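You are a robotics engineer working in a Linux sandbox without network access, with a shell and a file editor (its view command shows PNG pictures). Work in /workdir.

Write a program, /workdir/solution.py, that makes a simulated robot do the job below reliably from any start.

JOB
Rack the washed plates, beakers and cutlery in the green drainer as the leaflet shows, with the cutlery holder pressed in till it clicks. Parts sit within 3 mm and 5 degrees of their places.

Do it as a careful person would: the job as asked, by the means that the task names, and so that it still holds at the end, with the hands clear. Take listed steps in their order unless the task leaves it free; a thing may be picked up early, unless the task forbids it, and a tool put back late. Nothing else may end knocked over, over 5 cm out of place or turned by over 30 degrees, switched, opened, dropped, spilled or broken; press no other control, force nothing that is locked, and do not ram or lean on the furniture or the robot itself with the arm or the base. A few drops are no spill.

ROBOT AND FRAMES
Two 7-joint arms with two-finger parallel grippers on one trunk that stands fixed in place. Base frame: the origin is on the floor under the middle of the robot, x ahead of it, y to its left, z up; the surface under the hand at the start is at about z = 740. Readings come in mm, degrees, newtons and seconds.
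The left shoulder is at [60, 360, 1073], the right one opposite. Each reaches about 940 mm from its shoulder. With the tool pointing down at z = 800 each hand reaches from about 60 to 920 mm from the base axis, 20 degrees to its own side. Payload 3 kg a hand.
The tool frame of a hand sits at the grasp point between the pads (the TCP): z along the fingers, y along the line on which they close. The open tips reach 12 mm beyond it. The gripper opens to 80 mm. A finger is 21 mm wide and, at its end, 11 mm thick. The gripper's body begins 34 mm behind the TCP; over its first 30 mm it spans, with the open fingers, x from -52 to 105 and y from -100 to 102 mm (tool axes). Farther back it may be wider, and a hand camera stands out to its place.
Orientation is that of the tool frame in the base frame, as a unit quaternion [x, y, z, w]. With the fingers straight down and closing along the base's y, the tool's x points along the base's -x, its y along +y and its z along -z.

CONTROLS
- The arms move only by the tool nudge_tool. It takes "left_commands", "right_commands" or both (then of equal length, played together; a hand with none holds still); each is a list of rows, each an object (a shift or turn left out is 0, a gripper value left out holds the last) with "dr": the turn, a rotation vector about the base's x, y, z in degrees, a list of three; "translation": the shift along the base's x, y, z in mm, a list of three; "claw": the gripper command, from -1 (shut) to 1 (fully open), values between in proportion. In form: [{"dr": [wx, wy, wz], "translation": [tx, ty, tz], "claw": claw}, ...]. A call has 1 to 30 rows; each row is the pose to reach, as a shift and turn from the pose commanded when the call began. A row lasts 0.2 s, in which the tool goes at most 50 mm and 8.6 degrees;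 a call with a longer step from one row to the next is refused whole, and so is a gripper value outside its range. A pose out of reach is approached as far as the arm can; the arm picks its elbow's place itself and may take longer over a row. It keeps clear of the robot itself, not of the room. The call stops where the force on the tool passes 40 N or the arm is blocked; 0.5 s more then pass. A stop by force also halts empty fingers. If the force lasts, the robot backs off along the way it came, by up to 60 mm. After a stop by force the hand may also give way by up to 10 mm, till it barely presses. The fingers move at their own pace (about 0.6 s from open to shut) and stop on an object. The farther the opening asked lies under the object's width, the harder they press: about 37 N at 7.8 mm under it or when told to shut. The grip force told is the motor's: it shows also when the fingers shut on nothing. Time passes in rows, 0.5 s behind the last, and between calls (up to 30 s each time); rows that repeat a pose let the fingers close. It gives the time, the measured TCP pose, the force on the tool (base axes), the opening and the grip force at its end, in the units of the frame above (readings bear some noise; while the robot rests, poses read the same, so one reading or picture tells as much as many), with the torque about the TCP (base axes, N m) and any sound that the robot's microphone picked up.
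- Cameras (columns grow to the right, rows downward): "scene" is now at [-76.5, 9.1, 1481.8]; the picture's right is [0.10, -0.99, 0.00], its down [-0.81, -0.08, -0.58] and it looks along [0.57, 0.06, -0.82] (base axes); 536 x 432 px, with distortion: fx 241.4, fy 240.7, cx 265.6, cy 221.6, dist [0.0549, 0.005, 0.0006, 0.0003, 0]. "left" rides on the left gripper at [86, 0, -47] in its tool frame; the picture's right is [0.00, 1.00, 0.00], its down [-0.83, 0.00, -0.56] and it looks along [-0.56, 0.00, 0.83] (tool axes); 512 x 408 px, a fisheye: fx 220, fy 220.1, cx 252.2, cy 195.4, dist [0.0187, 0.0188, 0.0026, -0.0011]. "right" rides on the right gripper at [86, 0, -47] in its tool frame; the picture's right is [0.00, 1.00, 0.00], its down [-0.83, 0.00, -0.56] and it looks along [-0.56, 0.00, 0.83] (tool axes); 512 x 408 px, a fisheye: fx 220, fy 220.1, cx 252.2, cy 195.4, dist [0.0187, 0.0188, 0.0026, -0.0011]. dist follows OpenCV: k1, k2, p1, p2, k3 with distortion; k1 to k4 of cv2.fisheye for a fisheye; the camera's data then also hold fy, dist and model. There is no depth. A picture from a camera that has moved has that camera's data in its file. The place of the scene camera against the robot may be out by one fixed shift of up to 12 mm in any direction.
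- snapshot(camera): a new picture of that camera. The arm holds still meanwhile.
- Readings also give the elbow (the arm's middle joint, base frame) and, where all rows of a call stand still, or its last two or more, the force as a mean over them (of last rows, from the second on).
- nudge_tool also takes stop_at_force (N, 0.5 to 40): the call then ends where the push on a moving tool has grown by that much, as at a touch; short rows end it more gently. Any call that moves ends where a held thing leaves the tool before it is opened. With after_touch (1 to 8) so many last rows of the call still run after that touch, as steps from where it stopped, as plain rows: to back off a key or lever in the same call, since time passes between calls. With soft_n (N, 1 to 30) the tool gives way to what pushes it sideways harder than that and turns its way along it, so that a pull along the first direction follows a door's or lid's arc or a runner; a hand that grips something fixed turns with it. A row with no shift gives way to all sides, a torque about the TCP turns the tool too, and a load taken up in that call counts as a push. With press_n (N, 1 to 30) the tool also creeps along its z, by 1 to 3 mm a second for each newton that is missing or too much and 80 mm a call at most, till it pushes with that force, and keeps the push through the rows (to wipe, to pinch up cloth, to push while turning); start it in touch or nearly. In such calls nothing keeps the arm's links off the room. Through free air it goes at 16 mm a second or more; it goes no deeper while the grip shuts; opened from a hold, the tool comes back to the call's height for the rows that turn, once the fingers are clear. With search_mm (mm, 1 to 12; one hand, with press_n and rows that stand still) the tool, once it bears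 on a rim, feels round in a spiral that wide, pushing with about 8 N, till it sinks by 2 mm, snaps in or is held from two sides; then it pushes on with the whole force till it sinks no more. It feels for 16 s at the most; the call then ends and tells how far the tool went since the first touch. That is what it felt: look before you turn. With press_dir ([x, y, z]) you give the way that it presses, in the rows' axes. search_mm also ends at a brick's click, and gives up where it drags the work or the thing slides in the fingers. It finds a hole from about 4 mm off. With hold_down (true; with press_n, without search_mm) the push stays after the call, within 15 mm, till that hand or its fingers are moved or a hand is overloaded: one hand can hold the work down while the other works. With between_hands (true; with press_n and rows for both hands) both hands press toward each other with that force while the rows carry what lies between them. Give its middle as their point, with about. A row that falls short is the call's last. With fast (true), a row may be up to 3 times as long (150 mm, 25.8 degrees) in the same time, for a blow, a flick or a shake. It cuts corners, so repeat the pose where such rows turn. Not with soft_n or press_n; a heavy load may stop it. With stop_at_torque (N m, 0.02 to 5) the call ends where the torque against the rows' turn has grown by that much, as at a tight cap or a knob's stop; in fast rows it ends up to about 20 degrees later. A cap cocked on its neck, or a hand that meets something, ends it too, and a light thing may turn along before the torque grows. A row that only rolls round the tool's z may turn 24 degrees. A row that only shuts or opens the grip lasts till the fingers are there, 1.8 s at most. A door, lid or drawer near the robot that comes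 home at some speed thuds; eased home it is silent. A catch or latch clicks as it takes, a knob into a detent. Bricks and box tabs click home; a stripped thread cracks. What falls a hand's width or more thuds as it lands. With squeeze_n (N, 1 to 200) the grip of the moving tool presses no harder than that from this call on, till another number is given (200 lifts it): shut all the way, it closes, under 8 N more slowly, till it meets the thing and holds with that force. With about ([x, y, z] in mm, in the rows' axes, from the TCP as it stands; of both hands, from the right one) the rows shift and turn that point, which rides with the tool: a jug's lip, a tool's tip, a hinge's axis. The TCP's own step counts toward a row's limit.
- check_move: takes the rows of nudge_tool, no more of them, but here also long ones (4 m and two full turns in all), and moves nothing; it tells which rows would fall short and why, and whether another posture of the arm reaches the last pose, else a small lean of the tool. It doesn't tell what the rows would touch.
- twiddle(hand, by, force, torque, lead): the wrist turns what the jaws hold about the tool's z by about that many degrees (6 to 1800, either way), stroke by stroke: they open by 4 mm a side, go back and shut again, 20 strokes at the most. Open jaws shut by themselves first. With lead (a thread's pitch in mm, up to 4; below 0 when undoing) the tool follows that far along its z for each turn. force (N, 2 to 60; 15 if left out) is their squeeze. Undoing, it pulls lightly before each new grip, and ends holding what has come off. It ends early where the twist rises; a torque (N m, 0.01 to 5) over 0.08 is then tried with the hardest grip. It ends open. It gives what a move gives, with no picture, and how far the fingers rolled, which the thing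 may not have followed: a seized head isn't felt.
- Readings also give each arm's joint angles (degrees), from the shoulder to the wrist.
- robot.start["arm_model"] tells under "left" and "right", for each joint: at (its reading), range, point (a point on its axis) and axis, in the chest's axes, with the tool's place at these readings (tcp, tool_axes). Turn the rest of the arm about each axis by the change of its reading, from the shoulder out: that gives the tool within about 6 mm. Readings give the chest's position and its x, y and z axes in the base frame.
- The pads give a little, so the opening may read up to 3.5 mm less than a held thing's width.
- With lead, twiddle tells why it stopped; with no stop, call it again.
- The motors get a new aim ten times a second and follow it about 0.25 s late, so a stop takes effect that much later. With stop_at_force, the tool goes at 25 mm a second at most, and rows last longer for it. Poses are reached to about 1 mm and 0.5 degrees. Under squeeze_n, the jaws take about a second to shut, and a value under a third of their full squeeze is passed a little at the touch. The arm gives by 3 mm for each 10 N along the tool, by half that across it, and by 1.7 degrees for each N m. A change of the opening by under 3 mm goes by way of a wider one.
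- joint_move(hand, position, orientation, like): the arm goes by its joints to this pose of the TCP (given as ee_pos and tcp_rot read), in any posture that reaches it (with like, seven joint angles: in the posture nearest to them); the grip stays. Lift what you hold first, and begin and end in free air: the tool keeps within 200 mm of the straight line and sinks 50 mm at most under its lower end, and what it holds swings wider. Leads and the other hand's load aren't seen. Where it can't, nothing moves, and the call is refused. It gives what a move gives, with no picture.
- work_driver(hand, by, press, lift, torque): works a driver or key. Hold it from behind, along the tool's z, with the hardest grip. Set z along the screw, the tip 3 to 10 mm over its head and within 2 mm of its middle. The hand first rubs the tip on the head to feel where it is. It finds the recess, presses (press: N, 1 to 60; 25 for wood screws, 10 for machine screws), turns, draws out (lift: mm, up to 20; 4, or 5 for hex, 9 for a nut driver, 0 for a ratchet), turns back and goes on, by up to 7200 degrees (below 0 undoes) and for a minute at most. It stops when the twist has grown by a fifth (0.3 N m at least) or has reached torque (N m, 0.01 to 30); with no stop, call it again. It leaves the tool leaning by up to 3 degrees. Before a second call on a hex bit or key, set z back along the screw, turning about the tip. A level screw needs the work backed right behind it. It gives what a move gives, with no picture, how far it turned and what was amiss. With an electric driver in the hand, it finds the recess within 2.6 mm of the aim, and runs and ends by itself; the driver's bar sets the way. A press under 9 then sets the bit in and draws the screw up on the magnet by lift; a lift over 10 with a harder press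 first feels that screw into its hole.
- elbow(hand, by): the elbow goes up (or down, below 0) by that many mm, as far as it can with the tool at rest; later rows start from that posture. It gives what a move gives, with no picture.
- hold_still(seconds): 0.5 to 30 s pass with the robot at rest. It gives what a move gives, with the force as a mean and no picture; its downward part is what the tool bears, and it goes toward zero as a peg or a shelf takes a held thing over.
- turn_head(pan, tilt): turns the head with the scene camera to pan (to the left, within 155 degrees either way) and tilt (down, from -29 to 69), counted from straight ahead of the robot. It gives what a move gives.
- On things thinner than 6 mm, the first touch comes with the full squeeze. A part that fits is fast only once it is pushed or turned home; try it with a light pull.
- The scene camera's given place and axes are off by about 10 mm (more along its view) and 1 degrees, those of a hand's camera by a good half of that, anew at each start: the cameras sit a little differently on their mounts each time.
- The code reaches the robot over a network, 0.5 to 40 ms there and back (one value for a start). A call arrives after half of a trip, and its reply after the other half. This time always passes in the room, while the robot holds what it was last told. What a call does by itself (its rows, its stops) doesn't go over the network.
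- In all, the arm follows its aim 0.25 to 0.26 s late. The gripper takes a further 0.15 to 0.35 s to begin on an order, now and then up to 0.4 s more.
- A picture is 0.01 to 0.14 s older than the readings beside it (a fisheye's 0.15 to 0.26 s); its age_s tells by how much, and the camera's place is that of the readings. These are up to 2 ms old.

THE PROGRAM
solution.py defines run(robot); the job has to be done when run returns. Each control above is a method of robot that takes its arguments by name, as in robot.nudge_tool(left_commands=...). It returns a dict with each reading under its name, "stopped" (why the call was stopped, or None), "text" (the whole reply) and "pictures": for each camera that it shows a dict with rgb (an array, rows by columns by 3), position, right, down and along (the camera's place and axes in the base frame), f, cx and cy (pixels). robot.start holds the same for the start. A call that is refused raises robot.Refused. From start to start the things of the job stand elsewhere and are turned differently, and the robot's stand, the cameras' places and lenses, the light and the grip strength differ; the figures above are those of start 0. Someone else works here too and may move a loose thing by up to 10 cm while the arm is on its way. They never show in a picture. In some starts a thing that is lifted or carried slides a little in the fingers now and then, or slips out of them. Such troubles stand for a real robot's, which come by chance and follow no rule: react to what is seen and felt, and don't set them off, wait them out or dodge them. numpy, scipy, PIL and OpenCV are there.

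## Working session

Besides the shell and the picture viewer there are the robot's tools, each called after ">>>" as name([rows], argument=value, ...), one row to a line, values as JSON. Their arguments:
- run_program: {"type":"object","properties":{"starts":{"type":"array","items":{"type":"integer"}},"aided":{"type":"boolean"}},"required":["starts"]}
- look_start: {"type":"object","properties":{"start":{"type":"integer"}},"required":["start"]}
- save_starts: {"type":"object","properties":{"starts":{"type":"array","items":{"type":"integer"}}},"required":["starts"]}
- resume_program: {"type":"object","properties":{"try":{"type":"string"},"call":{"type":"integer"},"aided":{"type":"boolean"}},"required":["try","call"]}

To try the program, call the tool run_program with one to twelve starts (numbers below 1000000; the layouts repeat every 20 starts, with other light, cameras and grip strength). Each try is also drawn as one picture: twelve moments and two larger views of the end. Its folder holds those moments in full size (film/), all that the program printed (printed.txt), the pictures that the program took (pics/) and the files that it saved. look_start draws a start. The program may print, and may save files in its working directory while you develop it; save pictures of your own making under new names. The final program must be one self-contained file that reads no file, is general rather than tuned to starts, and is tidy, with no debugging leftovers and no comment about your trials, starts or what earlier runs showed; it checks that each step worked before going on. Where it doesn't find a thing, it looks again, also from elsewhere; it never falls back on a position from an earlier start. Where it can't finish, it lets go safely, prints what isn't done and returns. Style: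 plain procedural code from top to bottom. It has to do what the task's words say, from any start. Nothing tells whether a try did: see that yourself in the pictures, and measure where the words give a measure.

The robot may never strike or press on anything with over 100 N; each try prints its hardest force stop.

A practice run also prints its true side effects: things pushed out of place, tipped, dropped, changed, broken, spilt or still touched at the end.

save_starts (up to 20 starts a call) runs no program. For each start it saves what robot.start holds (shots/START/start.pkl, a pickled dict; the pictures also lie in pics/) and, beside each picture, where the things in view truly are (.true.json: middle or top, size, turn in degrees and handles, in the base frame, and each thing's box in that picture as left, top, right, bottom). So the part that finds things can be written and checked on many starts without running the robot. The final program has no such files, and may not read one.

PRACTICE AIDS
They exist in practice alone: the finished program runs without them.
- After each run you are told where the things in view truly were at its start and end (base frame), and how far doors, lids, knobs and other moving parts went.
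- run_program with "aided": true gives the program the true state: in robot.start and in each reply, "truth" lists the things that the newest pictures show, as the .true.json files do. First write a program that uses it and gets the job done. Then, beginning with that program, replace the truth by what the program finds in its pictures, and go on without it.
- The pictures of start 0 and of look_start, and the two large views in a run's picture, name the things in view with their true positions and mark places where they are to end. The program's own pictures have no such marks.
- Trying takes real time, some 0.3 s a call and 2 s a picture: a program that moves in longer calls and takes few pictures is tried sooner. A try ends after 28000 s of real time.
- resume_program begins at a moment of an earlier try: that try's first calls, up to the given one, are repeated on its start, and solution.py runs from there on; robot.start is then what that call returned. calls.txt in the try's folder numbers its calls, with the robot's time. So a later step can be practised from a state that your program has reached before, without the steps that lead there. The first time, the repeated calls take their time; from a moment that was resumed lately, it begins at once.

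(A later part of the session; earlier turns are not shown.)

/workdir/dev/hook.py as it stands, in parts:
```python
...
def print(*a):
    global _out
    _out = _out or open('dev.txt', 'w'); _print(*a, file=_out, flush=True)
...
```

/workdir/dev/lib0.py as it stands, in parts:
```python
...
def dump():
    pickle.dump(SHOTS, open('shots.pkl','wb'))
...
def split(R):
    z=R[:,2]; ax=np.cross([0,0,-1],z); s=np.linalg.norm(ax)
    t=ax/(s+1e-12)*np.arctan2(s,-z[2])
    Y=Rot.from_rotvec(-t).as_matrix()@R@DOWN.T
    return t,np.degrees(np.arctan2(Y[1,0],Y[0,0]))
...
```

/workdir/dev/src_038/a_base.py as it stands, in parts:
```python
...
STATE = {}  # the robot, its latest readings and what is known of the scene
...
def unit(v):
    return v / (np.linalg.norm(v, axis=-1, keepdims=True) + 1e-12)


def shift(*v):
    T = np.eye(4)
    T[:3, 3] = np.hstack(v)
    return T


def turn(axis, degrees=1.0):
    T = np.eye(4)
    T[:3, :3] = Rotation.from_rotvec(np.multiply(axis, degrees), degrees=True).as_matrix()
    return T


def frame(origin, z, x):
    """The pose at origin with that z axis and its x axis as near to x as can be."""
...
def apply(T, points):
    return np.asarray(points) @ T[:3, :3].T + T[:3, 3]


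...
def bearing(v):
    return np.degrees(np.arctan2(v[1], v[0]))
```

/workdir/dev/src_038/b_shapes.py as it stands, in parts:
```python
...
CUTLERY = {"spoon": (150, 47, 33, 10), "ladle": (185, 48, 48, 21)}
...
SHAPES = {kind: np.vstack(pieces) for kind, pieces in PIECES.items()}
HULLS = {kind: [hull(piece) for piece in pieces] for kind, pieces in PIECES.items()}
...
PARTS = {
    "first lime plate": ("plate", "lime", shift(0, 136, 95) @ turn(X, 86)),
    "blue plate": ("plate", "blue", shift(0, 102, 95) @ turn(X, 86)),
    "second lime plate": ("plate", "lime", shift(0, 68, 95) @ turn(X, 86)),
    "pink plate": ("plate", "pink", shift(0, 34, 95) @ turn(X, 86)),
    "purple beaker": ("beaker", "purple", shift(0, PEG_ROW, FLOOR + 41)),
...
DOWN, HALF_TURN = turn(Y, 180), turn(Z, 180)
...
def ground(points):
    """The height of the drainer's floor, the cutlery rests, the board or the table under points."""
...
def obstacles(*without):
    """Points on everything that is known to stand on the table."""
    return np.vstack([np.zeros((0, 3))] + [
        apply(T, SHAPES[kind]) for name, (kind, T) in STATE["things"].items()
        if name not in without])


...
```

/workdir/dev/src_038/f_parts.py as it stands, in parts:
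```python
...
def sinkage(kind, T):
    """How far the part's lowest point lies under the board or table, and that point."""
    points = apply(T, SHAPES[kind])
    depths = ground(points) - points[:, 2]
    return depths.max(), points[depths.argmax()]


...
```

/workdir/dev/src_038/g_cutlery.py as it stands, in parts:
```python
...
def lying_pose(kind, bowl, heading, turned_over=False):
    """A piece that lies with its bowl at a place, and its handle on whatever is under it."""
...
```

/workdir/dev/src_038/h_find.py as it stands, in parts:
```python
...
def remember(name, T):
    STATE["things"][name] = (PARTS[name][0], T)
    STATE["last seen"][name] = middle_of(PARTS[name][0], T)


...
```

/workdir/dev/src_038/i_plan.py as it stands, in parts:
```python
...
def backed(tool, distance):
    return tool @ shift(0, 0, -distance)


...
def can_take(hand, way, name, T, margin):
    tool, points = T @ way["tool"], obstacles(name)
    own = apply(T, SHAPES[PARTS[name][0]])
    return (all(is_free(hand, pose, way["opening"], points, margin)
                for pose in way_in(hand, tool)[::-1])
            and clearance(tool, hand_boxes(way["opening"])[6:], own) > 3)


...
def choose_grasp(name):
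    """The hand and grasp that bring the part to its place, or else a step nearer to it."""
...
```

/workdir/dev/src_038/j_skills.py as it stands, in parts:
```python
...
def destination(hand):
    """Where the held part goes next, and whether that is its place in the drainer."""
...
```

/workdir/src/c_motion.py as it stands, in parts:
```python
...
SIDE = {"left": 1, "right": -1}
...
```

View /workdir/start0/pics/000_scene.png

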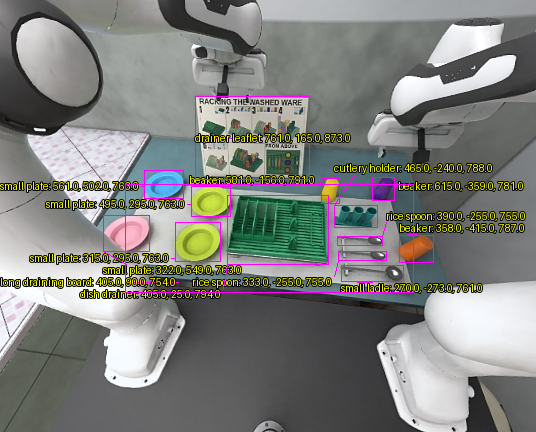

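```bash
cd /workdir; nproc; cat > dev/drop.py <<'E'
"""drop.py kind seed count : how often a part that lies anywhere can be taken"""
import os; os.environ['OMP_NUM_THREADS']=os.environ['OPENBLAS_NUM_THREADS']='1'
exec(open('/workdir/dev/off.py').read())
from scipy.spatial import cKDTree
np.set_printoptions(precision=0,suppress=True,linewidth=200)
rng=np.random.default_rng(int(sys.argv[2])); kind=sys.argv[1]
files=sorted(glob.glob('/workdir/runs/03[79]_*/state_*.pkl'))
def load(f):
    st=pickle.load(open(f,'rb')); STATE.clear(); STATE.update(st); STATE['failed grasps']=[]
n=0
while n<int(sys.argv[3]):
    f=files[rng.integers(len(files))]; load(f)
    todo=[m for m in PARTS if m not in STATE['racked']]
    if not todo or PARTS[todo[0]][0]!=kind and not (kind=='spoon' and PARTS[todo[0]][0]=='ladle'): continue
    name=todo[0]; k=PARTS[name][0]; STATE['things'].pop(name,None); D=STATE['drainer']
    for _ in range(50):
        p=apply(D,[rng.uniform(-150,330),rng.uniform(-480,120) if k!='plate' else rng.uniform(-100,560),0])
        if k in CUTLERY: T=lying_pose(k,p,rng.uniform(0,360),rng.random()<.4)
        else:
            T=shift(p)@turn(Z,rng.uniform(0,360))@turn(X,{'beaker':94,'holder':90,'plate':180*(rng.random()<float(os.environ.get('FLIP',0)))}[k]); T=shift(0,0,sinkage(k,T)[0])@T
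        own=apply(T,SHAPES[k]); 
        if np.ptp(ground(own[own[:,2]<own[:,2].min()+8]))>1: continue
        P=obstacles(); P=P[P[:,2]>own[:,2].min()+2]
        if cKDTree(P).query(own)[0].min()>5 and not any((apply(inv(T),P)@ConvexHull(H).equations[:,:3].T+ConvexHull(H).equations[:,3]).max(1).min()<0 for H in HULLS[k]): break
    else: continue
    n+=1; remember(name,T); t0=time.time(); out=[]
    try:
        for _ in range(4):
            hand,way=choose_grasp(name); del STATE['things'][name]; STATE['held'][hand]=dict(way,name=name); P,racks=destination(hand); STATE['held'][hand]=None
            out.append(f"{hand[0]}{way['cost']:.0f}"); remember(name,P)
            if racks: break
        else: out.append('LOOP')
    except RuntimeError as e: out.append('FAIL')
    L=apply(inv(D),T[:3,3]); lf=apply(inv(STATE['things']['leaflet'][1]),T[:3,3])
    print(f.split('/')[3][-3:],f.split('_')[-1][:-4],name[:6],'rel',L,'abs',T[:2,3],'head',round(bearing(T[:3,2])),'leaf',lf[:2],' '.join(out),f'{time.time()-t0:.0f}s',flush=True)
E
for i in 1 2 3 4; do timeout 500 python dev/drop.py beaker $i 25 > dev/v/d$i.txt & done; wait; cat dev/v/d[1-4].txt | grep -c .; cat dev/v/d[1-4].txt | grep -E "FAIL|LOOP"
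```

```text
2
100
235 398 purple rel [ 290. -456.   16.] abs [ 748. -430.] head 100 leaf [  92. -541.] FAIL 11s
222 193 purple rel [ 312. -156.   16.] abs [768. -80.] head -171 leaf [ 107. -274.] FAIL 7s
234 187 purple rel [ 224. -313.   16.] abs [ 680. -237.] head -121 leaf [  41. -405.] FAIL 6s
222 227 yellow rel [290.  34.  16.] abs [745. 109.] head -10 leaf [ 88. -84.] FAIL 7s
229 210 yellow rel [313. -22.  16.] abs [818. -46.] head 165 leaf [  88. -155.] FAIL 5s
199 210 purple rel [314. 115.  16.] abs [720. 137.] head -75 leaf [ 72. 117.] FAIL 3s
255 256 orange rel [283. -51.  16.] abs [737. -29.] head 153 leaf [  78. -136.] FAIL 4s
230 266 orange rel [287.  97.  16.] abs [691. 171.] head -69 leaf [84. 40.] FAIL 8s
255 195 purple rel [ 230. -236.   16.] abs [ 683. -214.] head -99 leaf [  34. -324.] FAIL 7s
259 184 purple rel [ 203. -103.   18.] abs [608. -78.] head -86 leaf [-50. -94.] FAIL 5s
239 254 yellow rel [  98. -222.   26.] abs [ 503. -197.] head 121 leaf [-162. -209.] FAIL 16s
230 192 purple rel [ 278. -129.   16.] abs [682. -55.] head 80 leaf [  70. -187.] FAIL 15s
223 176 purple rel [316.  -8.  16.] abs [771.  66.] head -166 leaf [  92. -109.] FAIL 7s
179 191 purple rel [ 116. -361.   26.] abs [ 519. -337.] head 88 leaf [-154. -349.] FAIL 9s
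234 250 orange rel [305.  25.  16.] abs [759. 102.] head 178 leaf [ 79. -59.] FAIL 8s
199 350 purple rel [ 119. -366.   26.] abs [ 520. -342.] head 91 leaf [-152. -351.] FAIL 9s
235 454 purple rel [284. -59.  16.] abs [739. -33.] head 16 leaf [  76. -144.] FAIL 8s
229 178 purple rel [  50. -198.   26.] abs [ 555. -223.] head 8 leaf [-161. -350.] FAIL 7s
228 181 purple rel [228. -79.  16.] abs [633.  46.] head 101 leaf [ -31. -143.] FAIL 10s
199 257 purple rel [  79. -222.   26.] abs [ 481. -198.] head -166 leaf [-184. -204.] FAIL 18s
239 254 yellow rel [ 310. -270.   16.] abs [ 715. -246.] head -9 leaf [  47. -269.] FAIL 11s
190 185 purple rel [ 301. -131.   16.] abs [706. -55.] head 6 leaf [  93. -190.] FAIL 15s
255 256 orange rel [ 277. -157.   16.] abs [ 731. -135.] head 152 leaf [  77. -242.] FAIL 7s
239 290 orange rel [327. -52.  16.] abs [732. -28.] head 23 leaf [ 75. -53.] FAIL 7s
199 414 purple rel [ 314. -243.   16.] abs [ 716. -221.] head -162 leaf [  50. -240.] FAIL 6s
239 295 orange rel [ 115. -274.   26.] abs [ 520. -250.] head -62 leaf [-148. -263.] FAIL 11s
235 544 purple rel [ 280. -144.   16.] abs [ 735. -118.] head -19 leaf [  74. -229.] FAIL 7s
```

```bash
cd /workdir; python - <<'E'
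s=open('dev/drop.py').read()
s=s.replace("        P=obstacles();","        lf=apply(inv(STATE['things']['leaflet'][1]),T[:3,3])\n        if lf[0]>0 and abs(lf[1])<250: continue\n        P=obstacles();")
s=s.replace("    L=apply(inv(D)","    if out[-1] in('FAIL','LOOP'): pickle.dump((f,name,T),open(f'/workdir/dev/v/fail_{kind}_{sys.argv[2]}_{n}.pkl','wb'))\n    L=apply(inv(D)")
# roll until it meets something, half of the time
s=s.replace("    n+=1; remember","""    if k=='beaker' and rng.random()<.6:
        d=unit(np.cross(T[:3,2],Z)); tree=cKDTree(P)
        for _ in range(100):
            U=shift(2*d)@T; own=apply(U,SHAPES[k]); l=apply(inv(D),U[:3,3])
            if tree.query(own)[0].min()<4 or sinkage(k,U)[0]>1.5 or l[1]<-540 or l[0]<-160 or l[0]>330: break
            T=shift(0,0,sinkage(k,U)[0])@U
    n+=1; remember""")
open('dev/drop.py','w').write(s)
E
for i in 1 2; do timeout 560 python dev/drop.py beaker $i 60 > dev/v/d$i.txt & done; wait; cat dev/v/d[1-2].txt | grep -c .; cat dev/v/d[1-2].txt | grep -E "FAIL|LOOP"
```

```text
120
222 193 purple rel [ 312. -156.   16.] abs [768. -80.] head -171 leaf [ 107. -274.] FAIL 4s
223 237 orange rel [   9. -108.   46.] abs [464. -33.] head 172 leaf [-215. -208.] FAIL 7s
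210 182 purple rel [ 200. -310.   16.] abs [ 605. -235.] head -95 leaf [  -7. -374.] FAIL 4s
235 249 purple rel [ 330. -197.   16.] abs [ 786. -170.] head 17 leaf [ 125. -280.] FAIL 2s
255 223 yellow rel [330. -46.  16.] abs [784. -24.] head 158 leaf [ 125. -129.] FAIL 3s
259 184 purple rel [ 211. -204.   16.] abs [ 616. -179.] head 111 leaf [ -48. -195.] FAIL 4s
235 207 purple rel [ 209. -222.   16.] abs [ 665. -196.] head -107 leaf [   4. -308.] FAIL 3s
199 527 purple rel [  65. -202.   26.] abs [ 468. -178.] head -175 leaf [-196. -184.] FAIL 4s
239 222 purple rel [ -25. -462.   16.] abs [ 379. -437.] head 127 leaf [-298. -443.] FAIL 4s
221 214 yellow rel [ 254. -117.   16.] abs [759. -92.] head 169 leaf [  -7. -251.] FAIL 3s
179 226 purple rel [  -5. -112.   46.] abs [399. -87.] head 13 leaf [-260.  -93.] FAIL 11s
199 450 purple rel [  63. -196.   26.] abs [ 465. -172.] head 174 leaf [-198. -178.] FAIL 6s
234 220 yellow rel [  62. -131.   46.] abs [517. -56.] head 3 leaf [-142. -245.] FAIL 8s
248 203 purple rel [ 302. -224.   16.] abs [708. -98.] head 162 leaf [  32. -294.] FAIL 4s
199 350 purple rel [ 274. -253.   16.] abs [ 676. -231.] head 150 leaf [   9. -248.] FAIL 5s
235 355 purple rel [ 262. -378.   16.] abs [ 719. -352.] head -42 leaf [  61. -463.] FAIL 3s
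224 251 orange rel [  15. -116.   46.] abs [469. -91.] head 30 leaf [-233. -213.] FAIL 8s
235 249 purple rel [278. -12.  16.] abs [733.  14.] head -172 leaf [ 69. -97.] FAIL 4s
235 355 purple rel [-10. -97.  46.] abs [445. -72.] head 155 leaf [-218. -189.] FAIL 8s
232 257 orange rel [ 274. -188.   16.] abs [ 779. -112.] head -175 leaf [  22. -244.] FAIL 3s
```

```bash
cd /workdir; cat > dev/drop2.py <<'E'
import os; os.environ['OMP_NUM_THREADS']=os.environ['OPENBLAS_NUM_THREADS']='1'
exec(open('/workdir/dev/off.py').read())
np.set_printoptions(precision=0,suppress=True,linewidth=200)
def variants(kind):
    for spin,slant,height,side in product(range(0,360,15),(30,45,60,75,90,110,130,150),(24,12,0,-14,-28),(1,-1)):
        tool=turn(Z,spin)@shift(0,0,height)@turn(Y,side*slant)@DOWN; w=52-height/7
        if kind=='plain': yield tool,74
        if kind=='narrow': yield tool,w+8
        if kind=='shallow': yield backed(tool,6),74
        if kind=='both': yield backed(tool,6),w+8
def rim():
    for spin,slant,flip in product(range(0,360,15),(-60,-45,45,60),(np.eye(4),HALF_TURN)):
        yield turn(Z,spin)@shift(0,27.5,-33)@turn(Y,slant)@flip,20
for p in sorted(glob.glob('/workdir/dev/v/fail_beaker_*.pkl')):
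    f,name,T=pickle.load(open(p,'rb')); st=pickle.load(open(f,'rb')); STATE.clear(); STATE.update(st); STATE['failed grasps']=[]
    T=frame(T[:3,3],T[:3,2],Z); remember(name,T); out={}
    for v in ('plain','narrow','shallow','both','rim'):
        c=[0,0]
        for tool,op in (rim() if v=='rim' else variants(v)):
            W=T@tool
            if W[2,2]<-0.55 and abs(W[2,1])<0.72:
                if any(can_take(h,{'tool':tool,'opening':op},name,T,2.5) for h in SIDE): c[int(abs(W[2,1])>=0.5)]+=1
        out[v]=c
    print(p[-10:-4],apply(inv(STATE['drainer']),T[:3,3]),round(bearing(T[:3,2])),apply(inv(STATE['things']['leaflet'][1]),T[:3,3])[:2],out,flush=True)
E
timeout 560 python dev/drop2.py
```

```text
r_1_18 [   9. -108.   46.] 172 [-215. -208.] {'plain': [0, 0], 'narrow': [0, 0], 'shallow': [0, 0], 'both': [0, 0], 'rim': [0, 0]}
r_1_19 [ 200. -310.   16.] -95 [  -7. -374.] {'plain': [0, 0], 'narrow': [0, 0], 'shallow': [21, 0], 'both': [21, 0], 'rim': [0, 0]}
r_1_20 [ 330. -197.   16.] 17 [ 125. -280.] {'plain': [0, 0], 'narrow': [0, 0], 'shallow': [0, 0], 'both': [0, 0], 'rim': [0, 0]}
r_1_22 [330. -46.  16.] 158 [ 125. -129.] {'plain': [0, 0], 'narrow': [0, 0], 'shallow': [0, 0], 'both': [0, 0], 'rim': [0, 0]}
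r_1_30 [ 211. -204.   16.] 111 [ -48. -195.] {'plain': [0, 0], 'narrow': [0, 0], 'shallow': [0, 0], 'both': [0, 0], 'rim': [0, 0]}
r_1_40 [ 209. -222.   16.] -107 [   4. -308.] {'plain': [0, 0], 'narrow': [0, 0], 'shallow': [3, 0], 'both': [3, 0], 'rim': [0, 0]}
r_1_42 [  65. -202.   26.] -175 [-196. -184.] {'plain': [0, 0], 'narrow': [0, 0], 'shallow': [0, 0], 'both': [0, 0], 'rim': [2, 0]}
r_1_49 [ -25. -462.   16.] 127 [-298. -443.] {'plain': [0, 0], 'narrow': [0, 0], 'shallow': [11, 0], 'both': [10, 0], 'rim': [0, 0]}
r_1_51 [ 254. -117.   16.] 169 [  -7. -251.] {'plain': [0, 0], 'narrow': [0, 0], 'shallow': [3, 0], 'both': [3, 0], 'rim': [0, 0]}
er_1_7 [ 312. -156.   16.] -171 [ 107. -274.] {'plain': [0, 0], 'narrow': [0, 0], 'shallow': [0, 0], 'both': [0, 0], 'rim': [0, 0]}
r_2_12 [  63. -196.   26.] 174 [-198. -178.] {'plain': [0, 0], 'narrow': [0, 0], 'shallow': [0, 0], 'both': [0, 0], 'rim': [2, 0]}
r_2_16 [  62. -131.   46.] 3 [-142. -245.] {'plain': [0, 0], 'narrow': [0, 0], 'shallow': [6, 0], 'both': [0, 0], 'rim': [0, 0]}
r_2_23 [ 302. -224.   16.] 162 [  32. -294.] {'plain': [0, 0], 'narrow': [0, 0], 'shallow': [5, 0], 'both': [5, 0], 'rim': [0, 0]}
r_2_29 [ 274. -253.   16.] 150 [   9. -248.] {'plain': [0, 0], 'narrow': [0, 0], 'shallow': [4, 0], 'both': [4, 0], 'rim': [1, 0]}
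r_2_32 [ 262. -378.   16.] -42 [  61. -463.] {'plain': [0, 0], 'narrow': [0, 0], 'shallow': [6, 0], 'both': [6, 0], 'rim': [0, 0]}
r_2_41 [  15. -116.   46.] 30 [-233. -213.] {'plain': [0, 0], 'narrow': [0, 0], 'shallow': [0, 0], 'both': [0, 0], 'rim': [4, 0]}
r_2_42 [278. -12.  16.] -172 [ 69. -97.] {'plain': [0, 0], 'narrow': [0, 0], 'shallow': [0, 0], 'both': [0, 0], 'rim': [0, 0]}
er_2_5 [  -5. -112.   46.] 13 [-260.  -93.] {'plain': [0, 0], 'narrow': [2, 0], 'shallow': [4, 0], 'both': [23, 0], 'rim': [2, 0]}
r_2_53 [-10. -97.  46.] 155 [-218. -189.] {'plain': [0, 0], 'narrow': [0, 0], 'shallow': [1, 0], 'both': [1, 0], 'rim': [0, 0]}
r_2_58 [ 274. -188.   16.] -175 [  22. -244.] {'plain': [0, 0], 'narrow': [2, 0], 'shallow': [9, 0], 'both': [9, 0], 'rim': [0, 0]}
```

```bash
cd /workdir; ls; wc -l src/*.py; cat build.sh; ls dev; ls runs 2>/dev/null | tail -5
```

```text
build.sh
dev
pics
runs
shots
solution.py
src
start0
   74 src/a_base.py
  164 src/b_shapes.py
  331 src/c_motion.py
  193 src/d_camera.py
  132 src/e_drainer.py
  146 src/f_parts.py
  156 src/g_cutlery.py
  104 src/h_find.py
  259 src/i_plan.py
  195 src/j_skills.py
  192 src/k_job.py
 1946 total
#!/bin/bash
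cd /workdir; cat src/*.py "$@" | python -c "
import re,sys
sys.stdout.write(re.sub(r'\n+(# -{20,} )', r'\n\n\n\1', sys.stdin.read()))" > solution.py
b1.py
c1.py
c2.py
c3.py
c4.py
c5.py
c6.py
c7.py
calib0.py
calib1.py
calib2.py
cam.py
ctx.py
d1.py
drop.py
drop2.py
e2.py
e3.py
e4.py
e5.py
e6.py
e7.py
e_final1.py
e_final2.py
e_final3.py
ed.py
ev.py
ev1.py
fin.py
hook.py
hp.py
j.py
k1.py
k2.py
kin.py
l1.py
l2.py
l3.py
l4.py
l5.py
l6.py
l7.py
last.sh
lg.py
lib0.py
lie.py
lint.py
m1.py
mkresume.py
mv.py
off.py
p2.py
plantest.py
r1.py
replay.py
rf.py
rg.py
selfc.py
show.py
sol_020.py
sp.py
src_023
src_024
src_025
src_030
src_034
src_037
src_038
sum.py
sv.py
t1.py
t2.py
t3.py
t4.py
t5.py
t6.py
t7.py
t8.py
t9.py
t_jm.py
t_jm2.py
t_jm3.py
tr.py
v
x0.npy
x1.npy
x1.py
x2.py
x3.py
039_start239
039_start248
039_start253
039_start255
039_start259
```

```bash
cd /workdir; grep -n "def beaker_grasps" -A70 src/*.py | cut -d- -f3- | head -120; cat dev/drop.py
```

```text
src/i_plan.py:28:def beaker_grasps(T):
    """Over the closed end; or else across the side, the tool at an angle to the axis."""
    for spin in range(0, 360, 15):
        for cost, extra, opening in ((0, 0, 70), (25, 0, 58), (25, 7.5, 58)):
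            yield grasp(cost, turn(Z, spin + extra) @ shift(0, 0, 33) @ DOWN, opening, 47, 52)
        for slant in (30, 45, 60, 75, 90, 110, 130, 150):
            for height in (24, 12, 0, -14, -28):
                for side in (1, -1):
                    tool = turn(Z, spin) @ shift(0, 0, height) @ turn(Y, side * slant) @ DOWN
                    yield grasp(40 + abs(slant - 55) / 3 + abs(height - 14) / 2, tool, 74,
                                52 - height / 7, 68)


def holder_grasps(T):
    """Round the middle cup. On its side: with a finger in each end cup, or by its base."""
    for spin, flip in product((0, 180), (np.eye(4), HALF_TURN)):
        if T[2, 2] > 0.7:
            yield grasp(0, turn(Z, spin) @ shift(0, 0, 29) @ DOWN @ flip, 56, 31, 42)
        for slant in (41, 45, 50):
            tool = turn(Z, spin + 90) @ shift(0, 0, 30) @ turn(Y, slant) @ DOWN
            yield grasp(slant, tool @ shift(10.5, 0, -12) @ flip, 76, 65, 76)
        for x in (-22.25, 22.25):
            tool = turn(Z, spin) @ frame([x, 19.5, -34.75], -Y, X) @ flip
            yield grasp(60, tool, 24, 5.5, 20)


def cutlery_grasps(kind, T):
    """At the neck, leaning toward the bowl, to stand it up; or along the handle, to shift it."""
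    up = np.sign(T[2, 1]) * Y
    holds = [(cost, 0, slant, Z) for slant, cost in ((28, 0), (24, 8), (32, 10), (20, 16))]
    holds += [(40 + back / 8 - slant / 3, back, slant, side)
              for back, slant, side in product((0, 24, 39, 60), (0, -22, -31), (Z, -Z))]
    for (cost, back, slant, side), opening in product(holds, (20, 13)):
        toward = -np.cos(np.radians(slant)) * up - np.sin(np.radians(slant)) * Z
        tool = frame((NECKS[kind] - back) * Z - Y, toward, side)
        gap = height_over_ground(T @ tool, hand_boxes(20)[:2])
        yield grasp(cost + 20 - opening, shift(max(1.5 - gap, 0) * up) @ tool, opening, 7, 18, 15)


def grasps_of(kind, T):
    if kind in CUTLERY:
        return cutlery_grasps(kind, T)
    return {"plate": plate_grasps, "beaker": beaker_grasps, "holder": holder_grasps}[kind](T)


def for_a_while(options, seconds):
    """The options, for as long as that much computing time lasts."""
    end = process_time() + seconds
    return takewhile(lambda _: process_time() < end, options)


def backed(tool, distance):
    return tool @ shift(0, 0, -distance)


def way_in(hand, tool):
    """From the pose where the hand takes a last look, to the grasp."""
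    return [keep_out(hand, backed(tool, 60)), backed(tool, 30), tool]


def way_up(hand, way, T, tool):
    """Straight up from the grasp; for a flat plate, in an arc over its far edge."""
    inward = unit((T[:3, 3] - tool[:3, 3]) * [1, 1, 0])
    arc = ((0, 10), (5, 35), (20, 70), (42, 100), (62, 125), (66, 150))
    poses = [shift(side * inward + up * Z) @ tool
             for side, up in (arc if way["pivots"] else ((0, 15), (0, 70)))]
    return poses[:1] + [keep_out(hand, pose) for pose in poses[1:]]


def heights_over(kind, racks):
    """How high over its place a part is brought, and from where on it is lowered slowly."""
"""drop.py kind seed count : how often a part that lies anywhere can be taken"""
import os; os.environ['OMP_NUM_THREADS']=os.environ['OPENBLAS_NUM_THREADS']='1'
exec(open('/workdir/dev/off.py').read())
from scipy.spatial import cKDTree
np.set_printoptions(precision=0,suppress=True,linewidth=200)
rng=np.random.default_rng(int(sys.argv[2])); kind=sys.argv[1]
files=sorted(glob.glob('/workdir/runs/03[79]_*/state_*.pkl'))
def load(f):
    st=pickle.load(open(f,'rb')); STATE.clear(); STATE.update(st); STATE['failed grasps']=[]
n=0
while n<int(sys.argv[3]):
    f=files[rng.integers(len(files))]; load(f)
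    todo=[m for m in PARTS if m not in STATE['racked']]
    if not todo or PARTS[todo[0]][0]!=kind and not (kind=='spoon' and PARTS[todo[0]][0]=='ladle'): continue
    name=todo[0]; k=PARTS[name][0]; STATE['things'].pop(name,None); D=STATE['drainer']
    for _ in range(50):
        p=apply(D,[rng.uniform(-150,330),rng.uniform(-480,120) if k!='plate' else rng.uniform(-100,560),0])
        if k in CUTLERY: T=lying_pose(k,p,rng.uniform(0,360),rng.random()<.4)
        else:
            T=shift(p)@turn(Z,rng.uniform(0,360))@turn(X,{'beaker':94,'holder':90,'plate':180*(rng.random()<float(os.environ.get('FLIP',0)))}[k]); T=shift(0,0,sinkage(k,T)[0])@T
        own=apply(T,SHAPES[k]); 
        if np.ptp(ground(own[own[:,2]<own[:,2].min()+8]))>1: continue
        lf=apply(inv(STATE['things']['leaflet'][1]),T[:3,3])
        if lf[0]>0 and abs(lf[1])<250: continue
        P=obstacles(); P=P[P[:,2]>own[:,2].min()+2]
        if cKDTree(P).query(own)[0].min()>5 and not any((apply(inv(T),P)@ConvexHull(H).equations[:,:3].T+ConvexHull(H).equations[:,3]).max(1).min()<0 for H in HULLS[k]): break
    else: continue
    if k=='beaker' and rng.random()<.6:
        d=unit(np.cross(T[:3,2],Z)); tree=cKDTree(P)
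        for _ in range(100):
            U=shift(2*d)@T; own=apply(U,SHAPES[k]); l=apply(inv(D),U[:3,3])
            if tree.query(own)[0].min()<4 or sinkage(k,U)[0]>1.5 or l[1]<-540 or l[0]<-160 or l[0]>330: break
            T=shift(0,0,sinkage(k,U)[0])@U
    n+=1; remember(name,T); t0=time.time(); out=[]
    try:
        for _ in range(4):
            hand,way=choose_grasp(name); del STATE['things'][name]; STATE['held'][hand]=dict(way,name=name); P,racks=destination(hand); STATE['held'][hand]=None
            out.append(f"{hand[0]}{way['cost']:.0f}"); remember(name,P)
            if racks: break
        else: out.append('LOOP')
    except RuntimeError as e: out.append('FAIL')
    if out[-1] in('FAIL','LOOP'): pickle.dump((f,name,T),open(f'/workdir/dev/v/fail_{kind}_{sys.argv[2]}_{n}.pkl','wb'))
    L=apply(inv(D),T[:3,3]); lf=apply(inv(STATE['things']['leaflet'][1]),T[:3,3])
    print(f.split('/')[3][-3:],f.split('_')[-1][:-4],name[:6],'rel',L,'abs',T[:2,3],'head',round(bearing(T[:3,2])),'leaf',lf[:2],' '.join(out),f'{time.time()-t0:.0f}s',flush=True)
```

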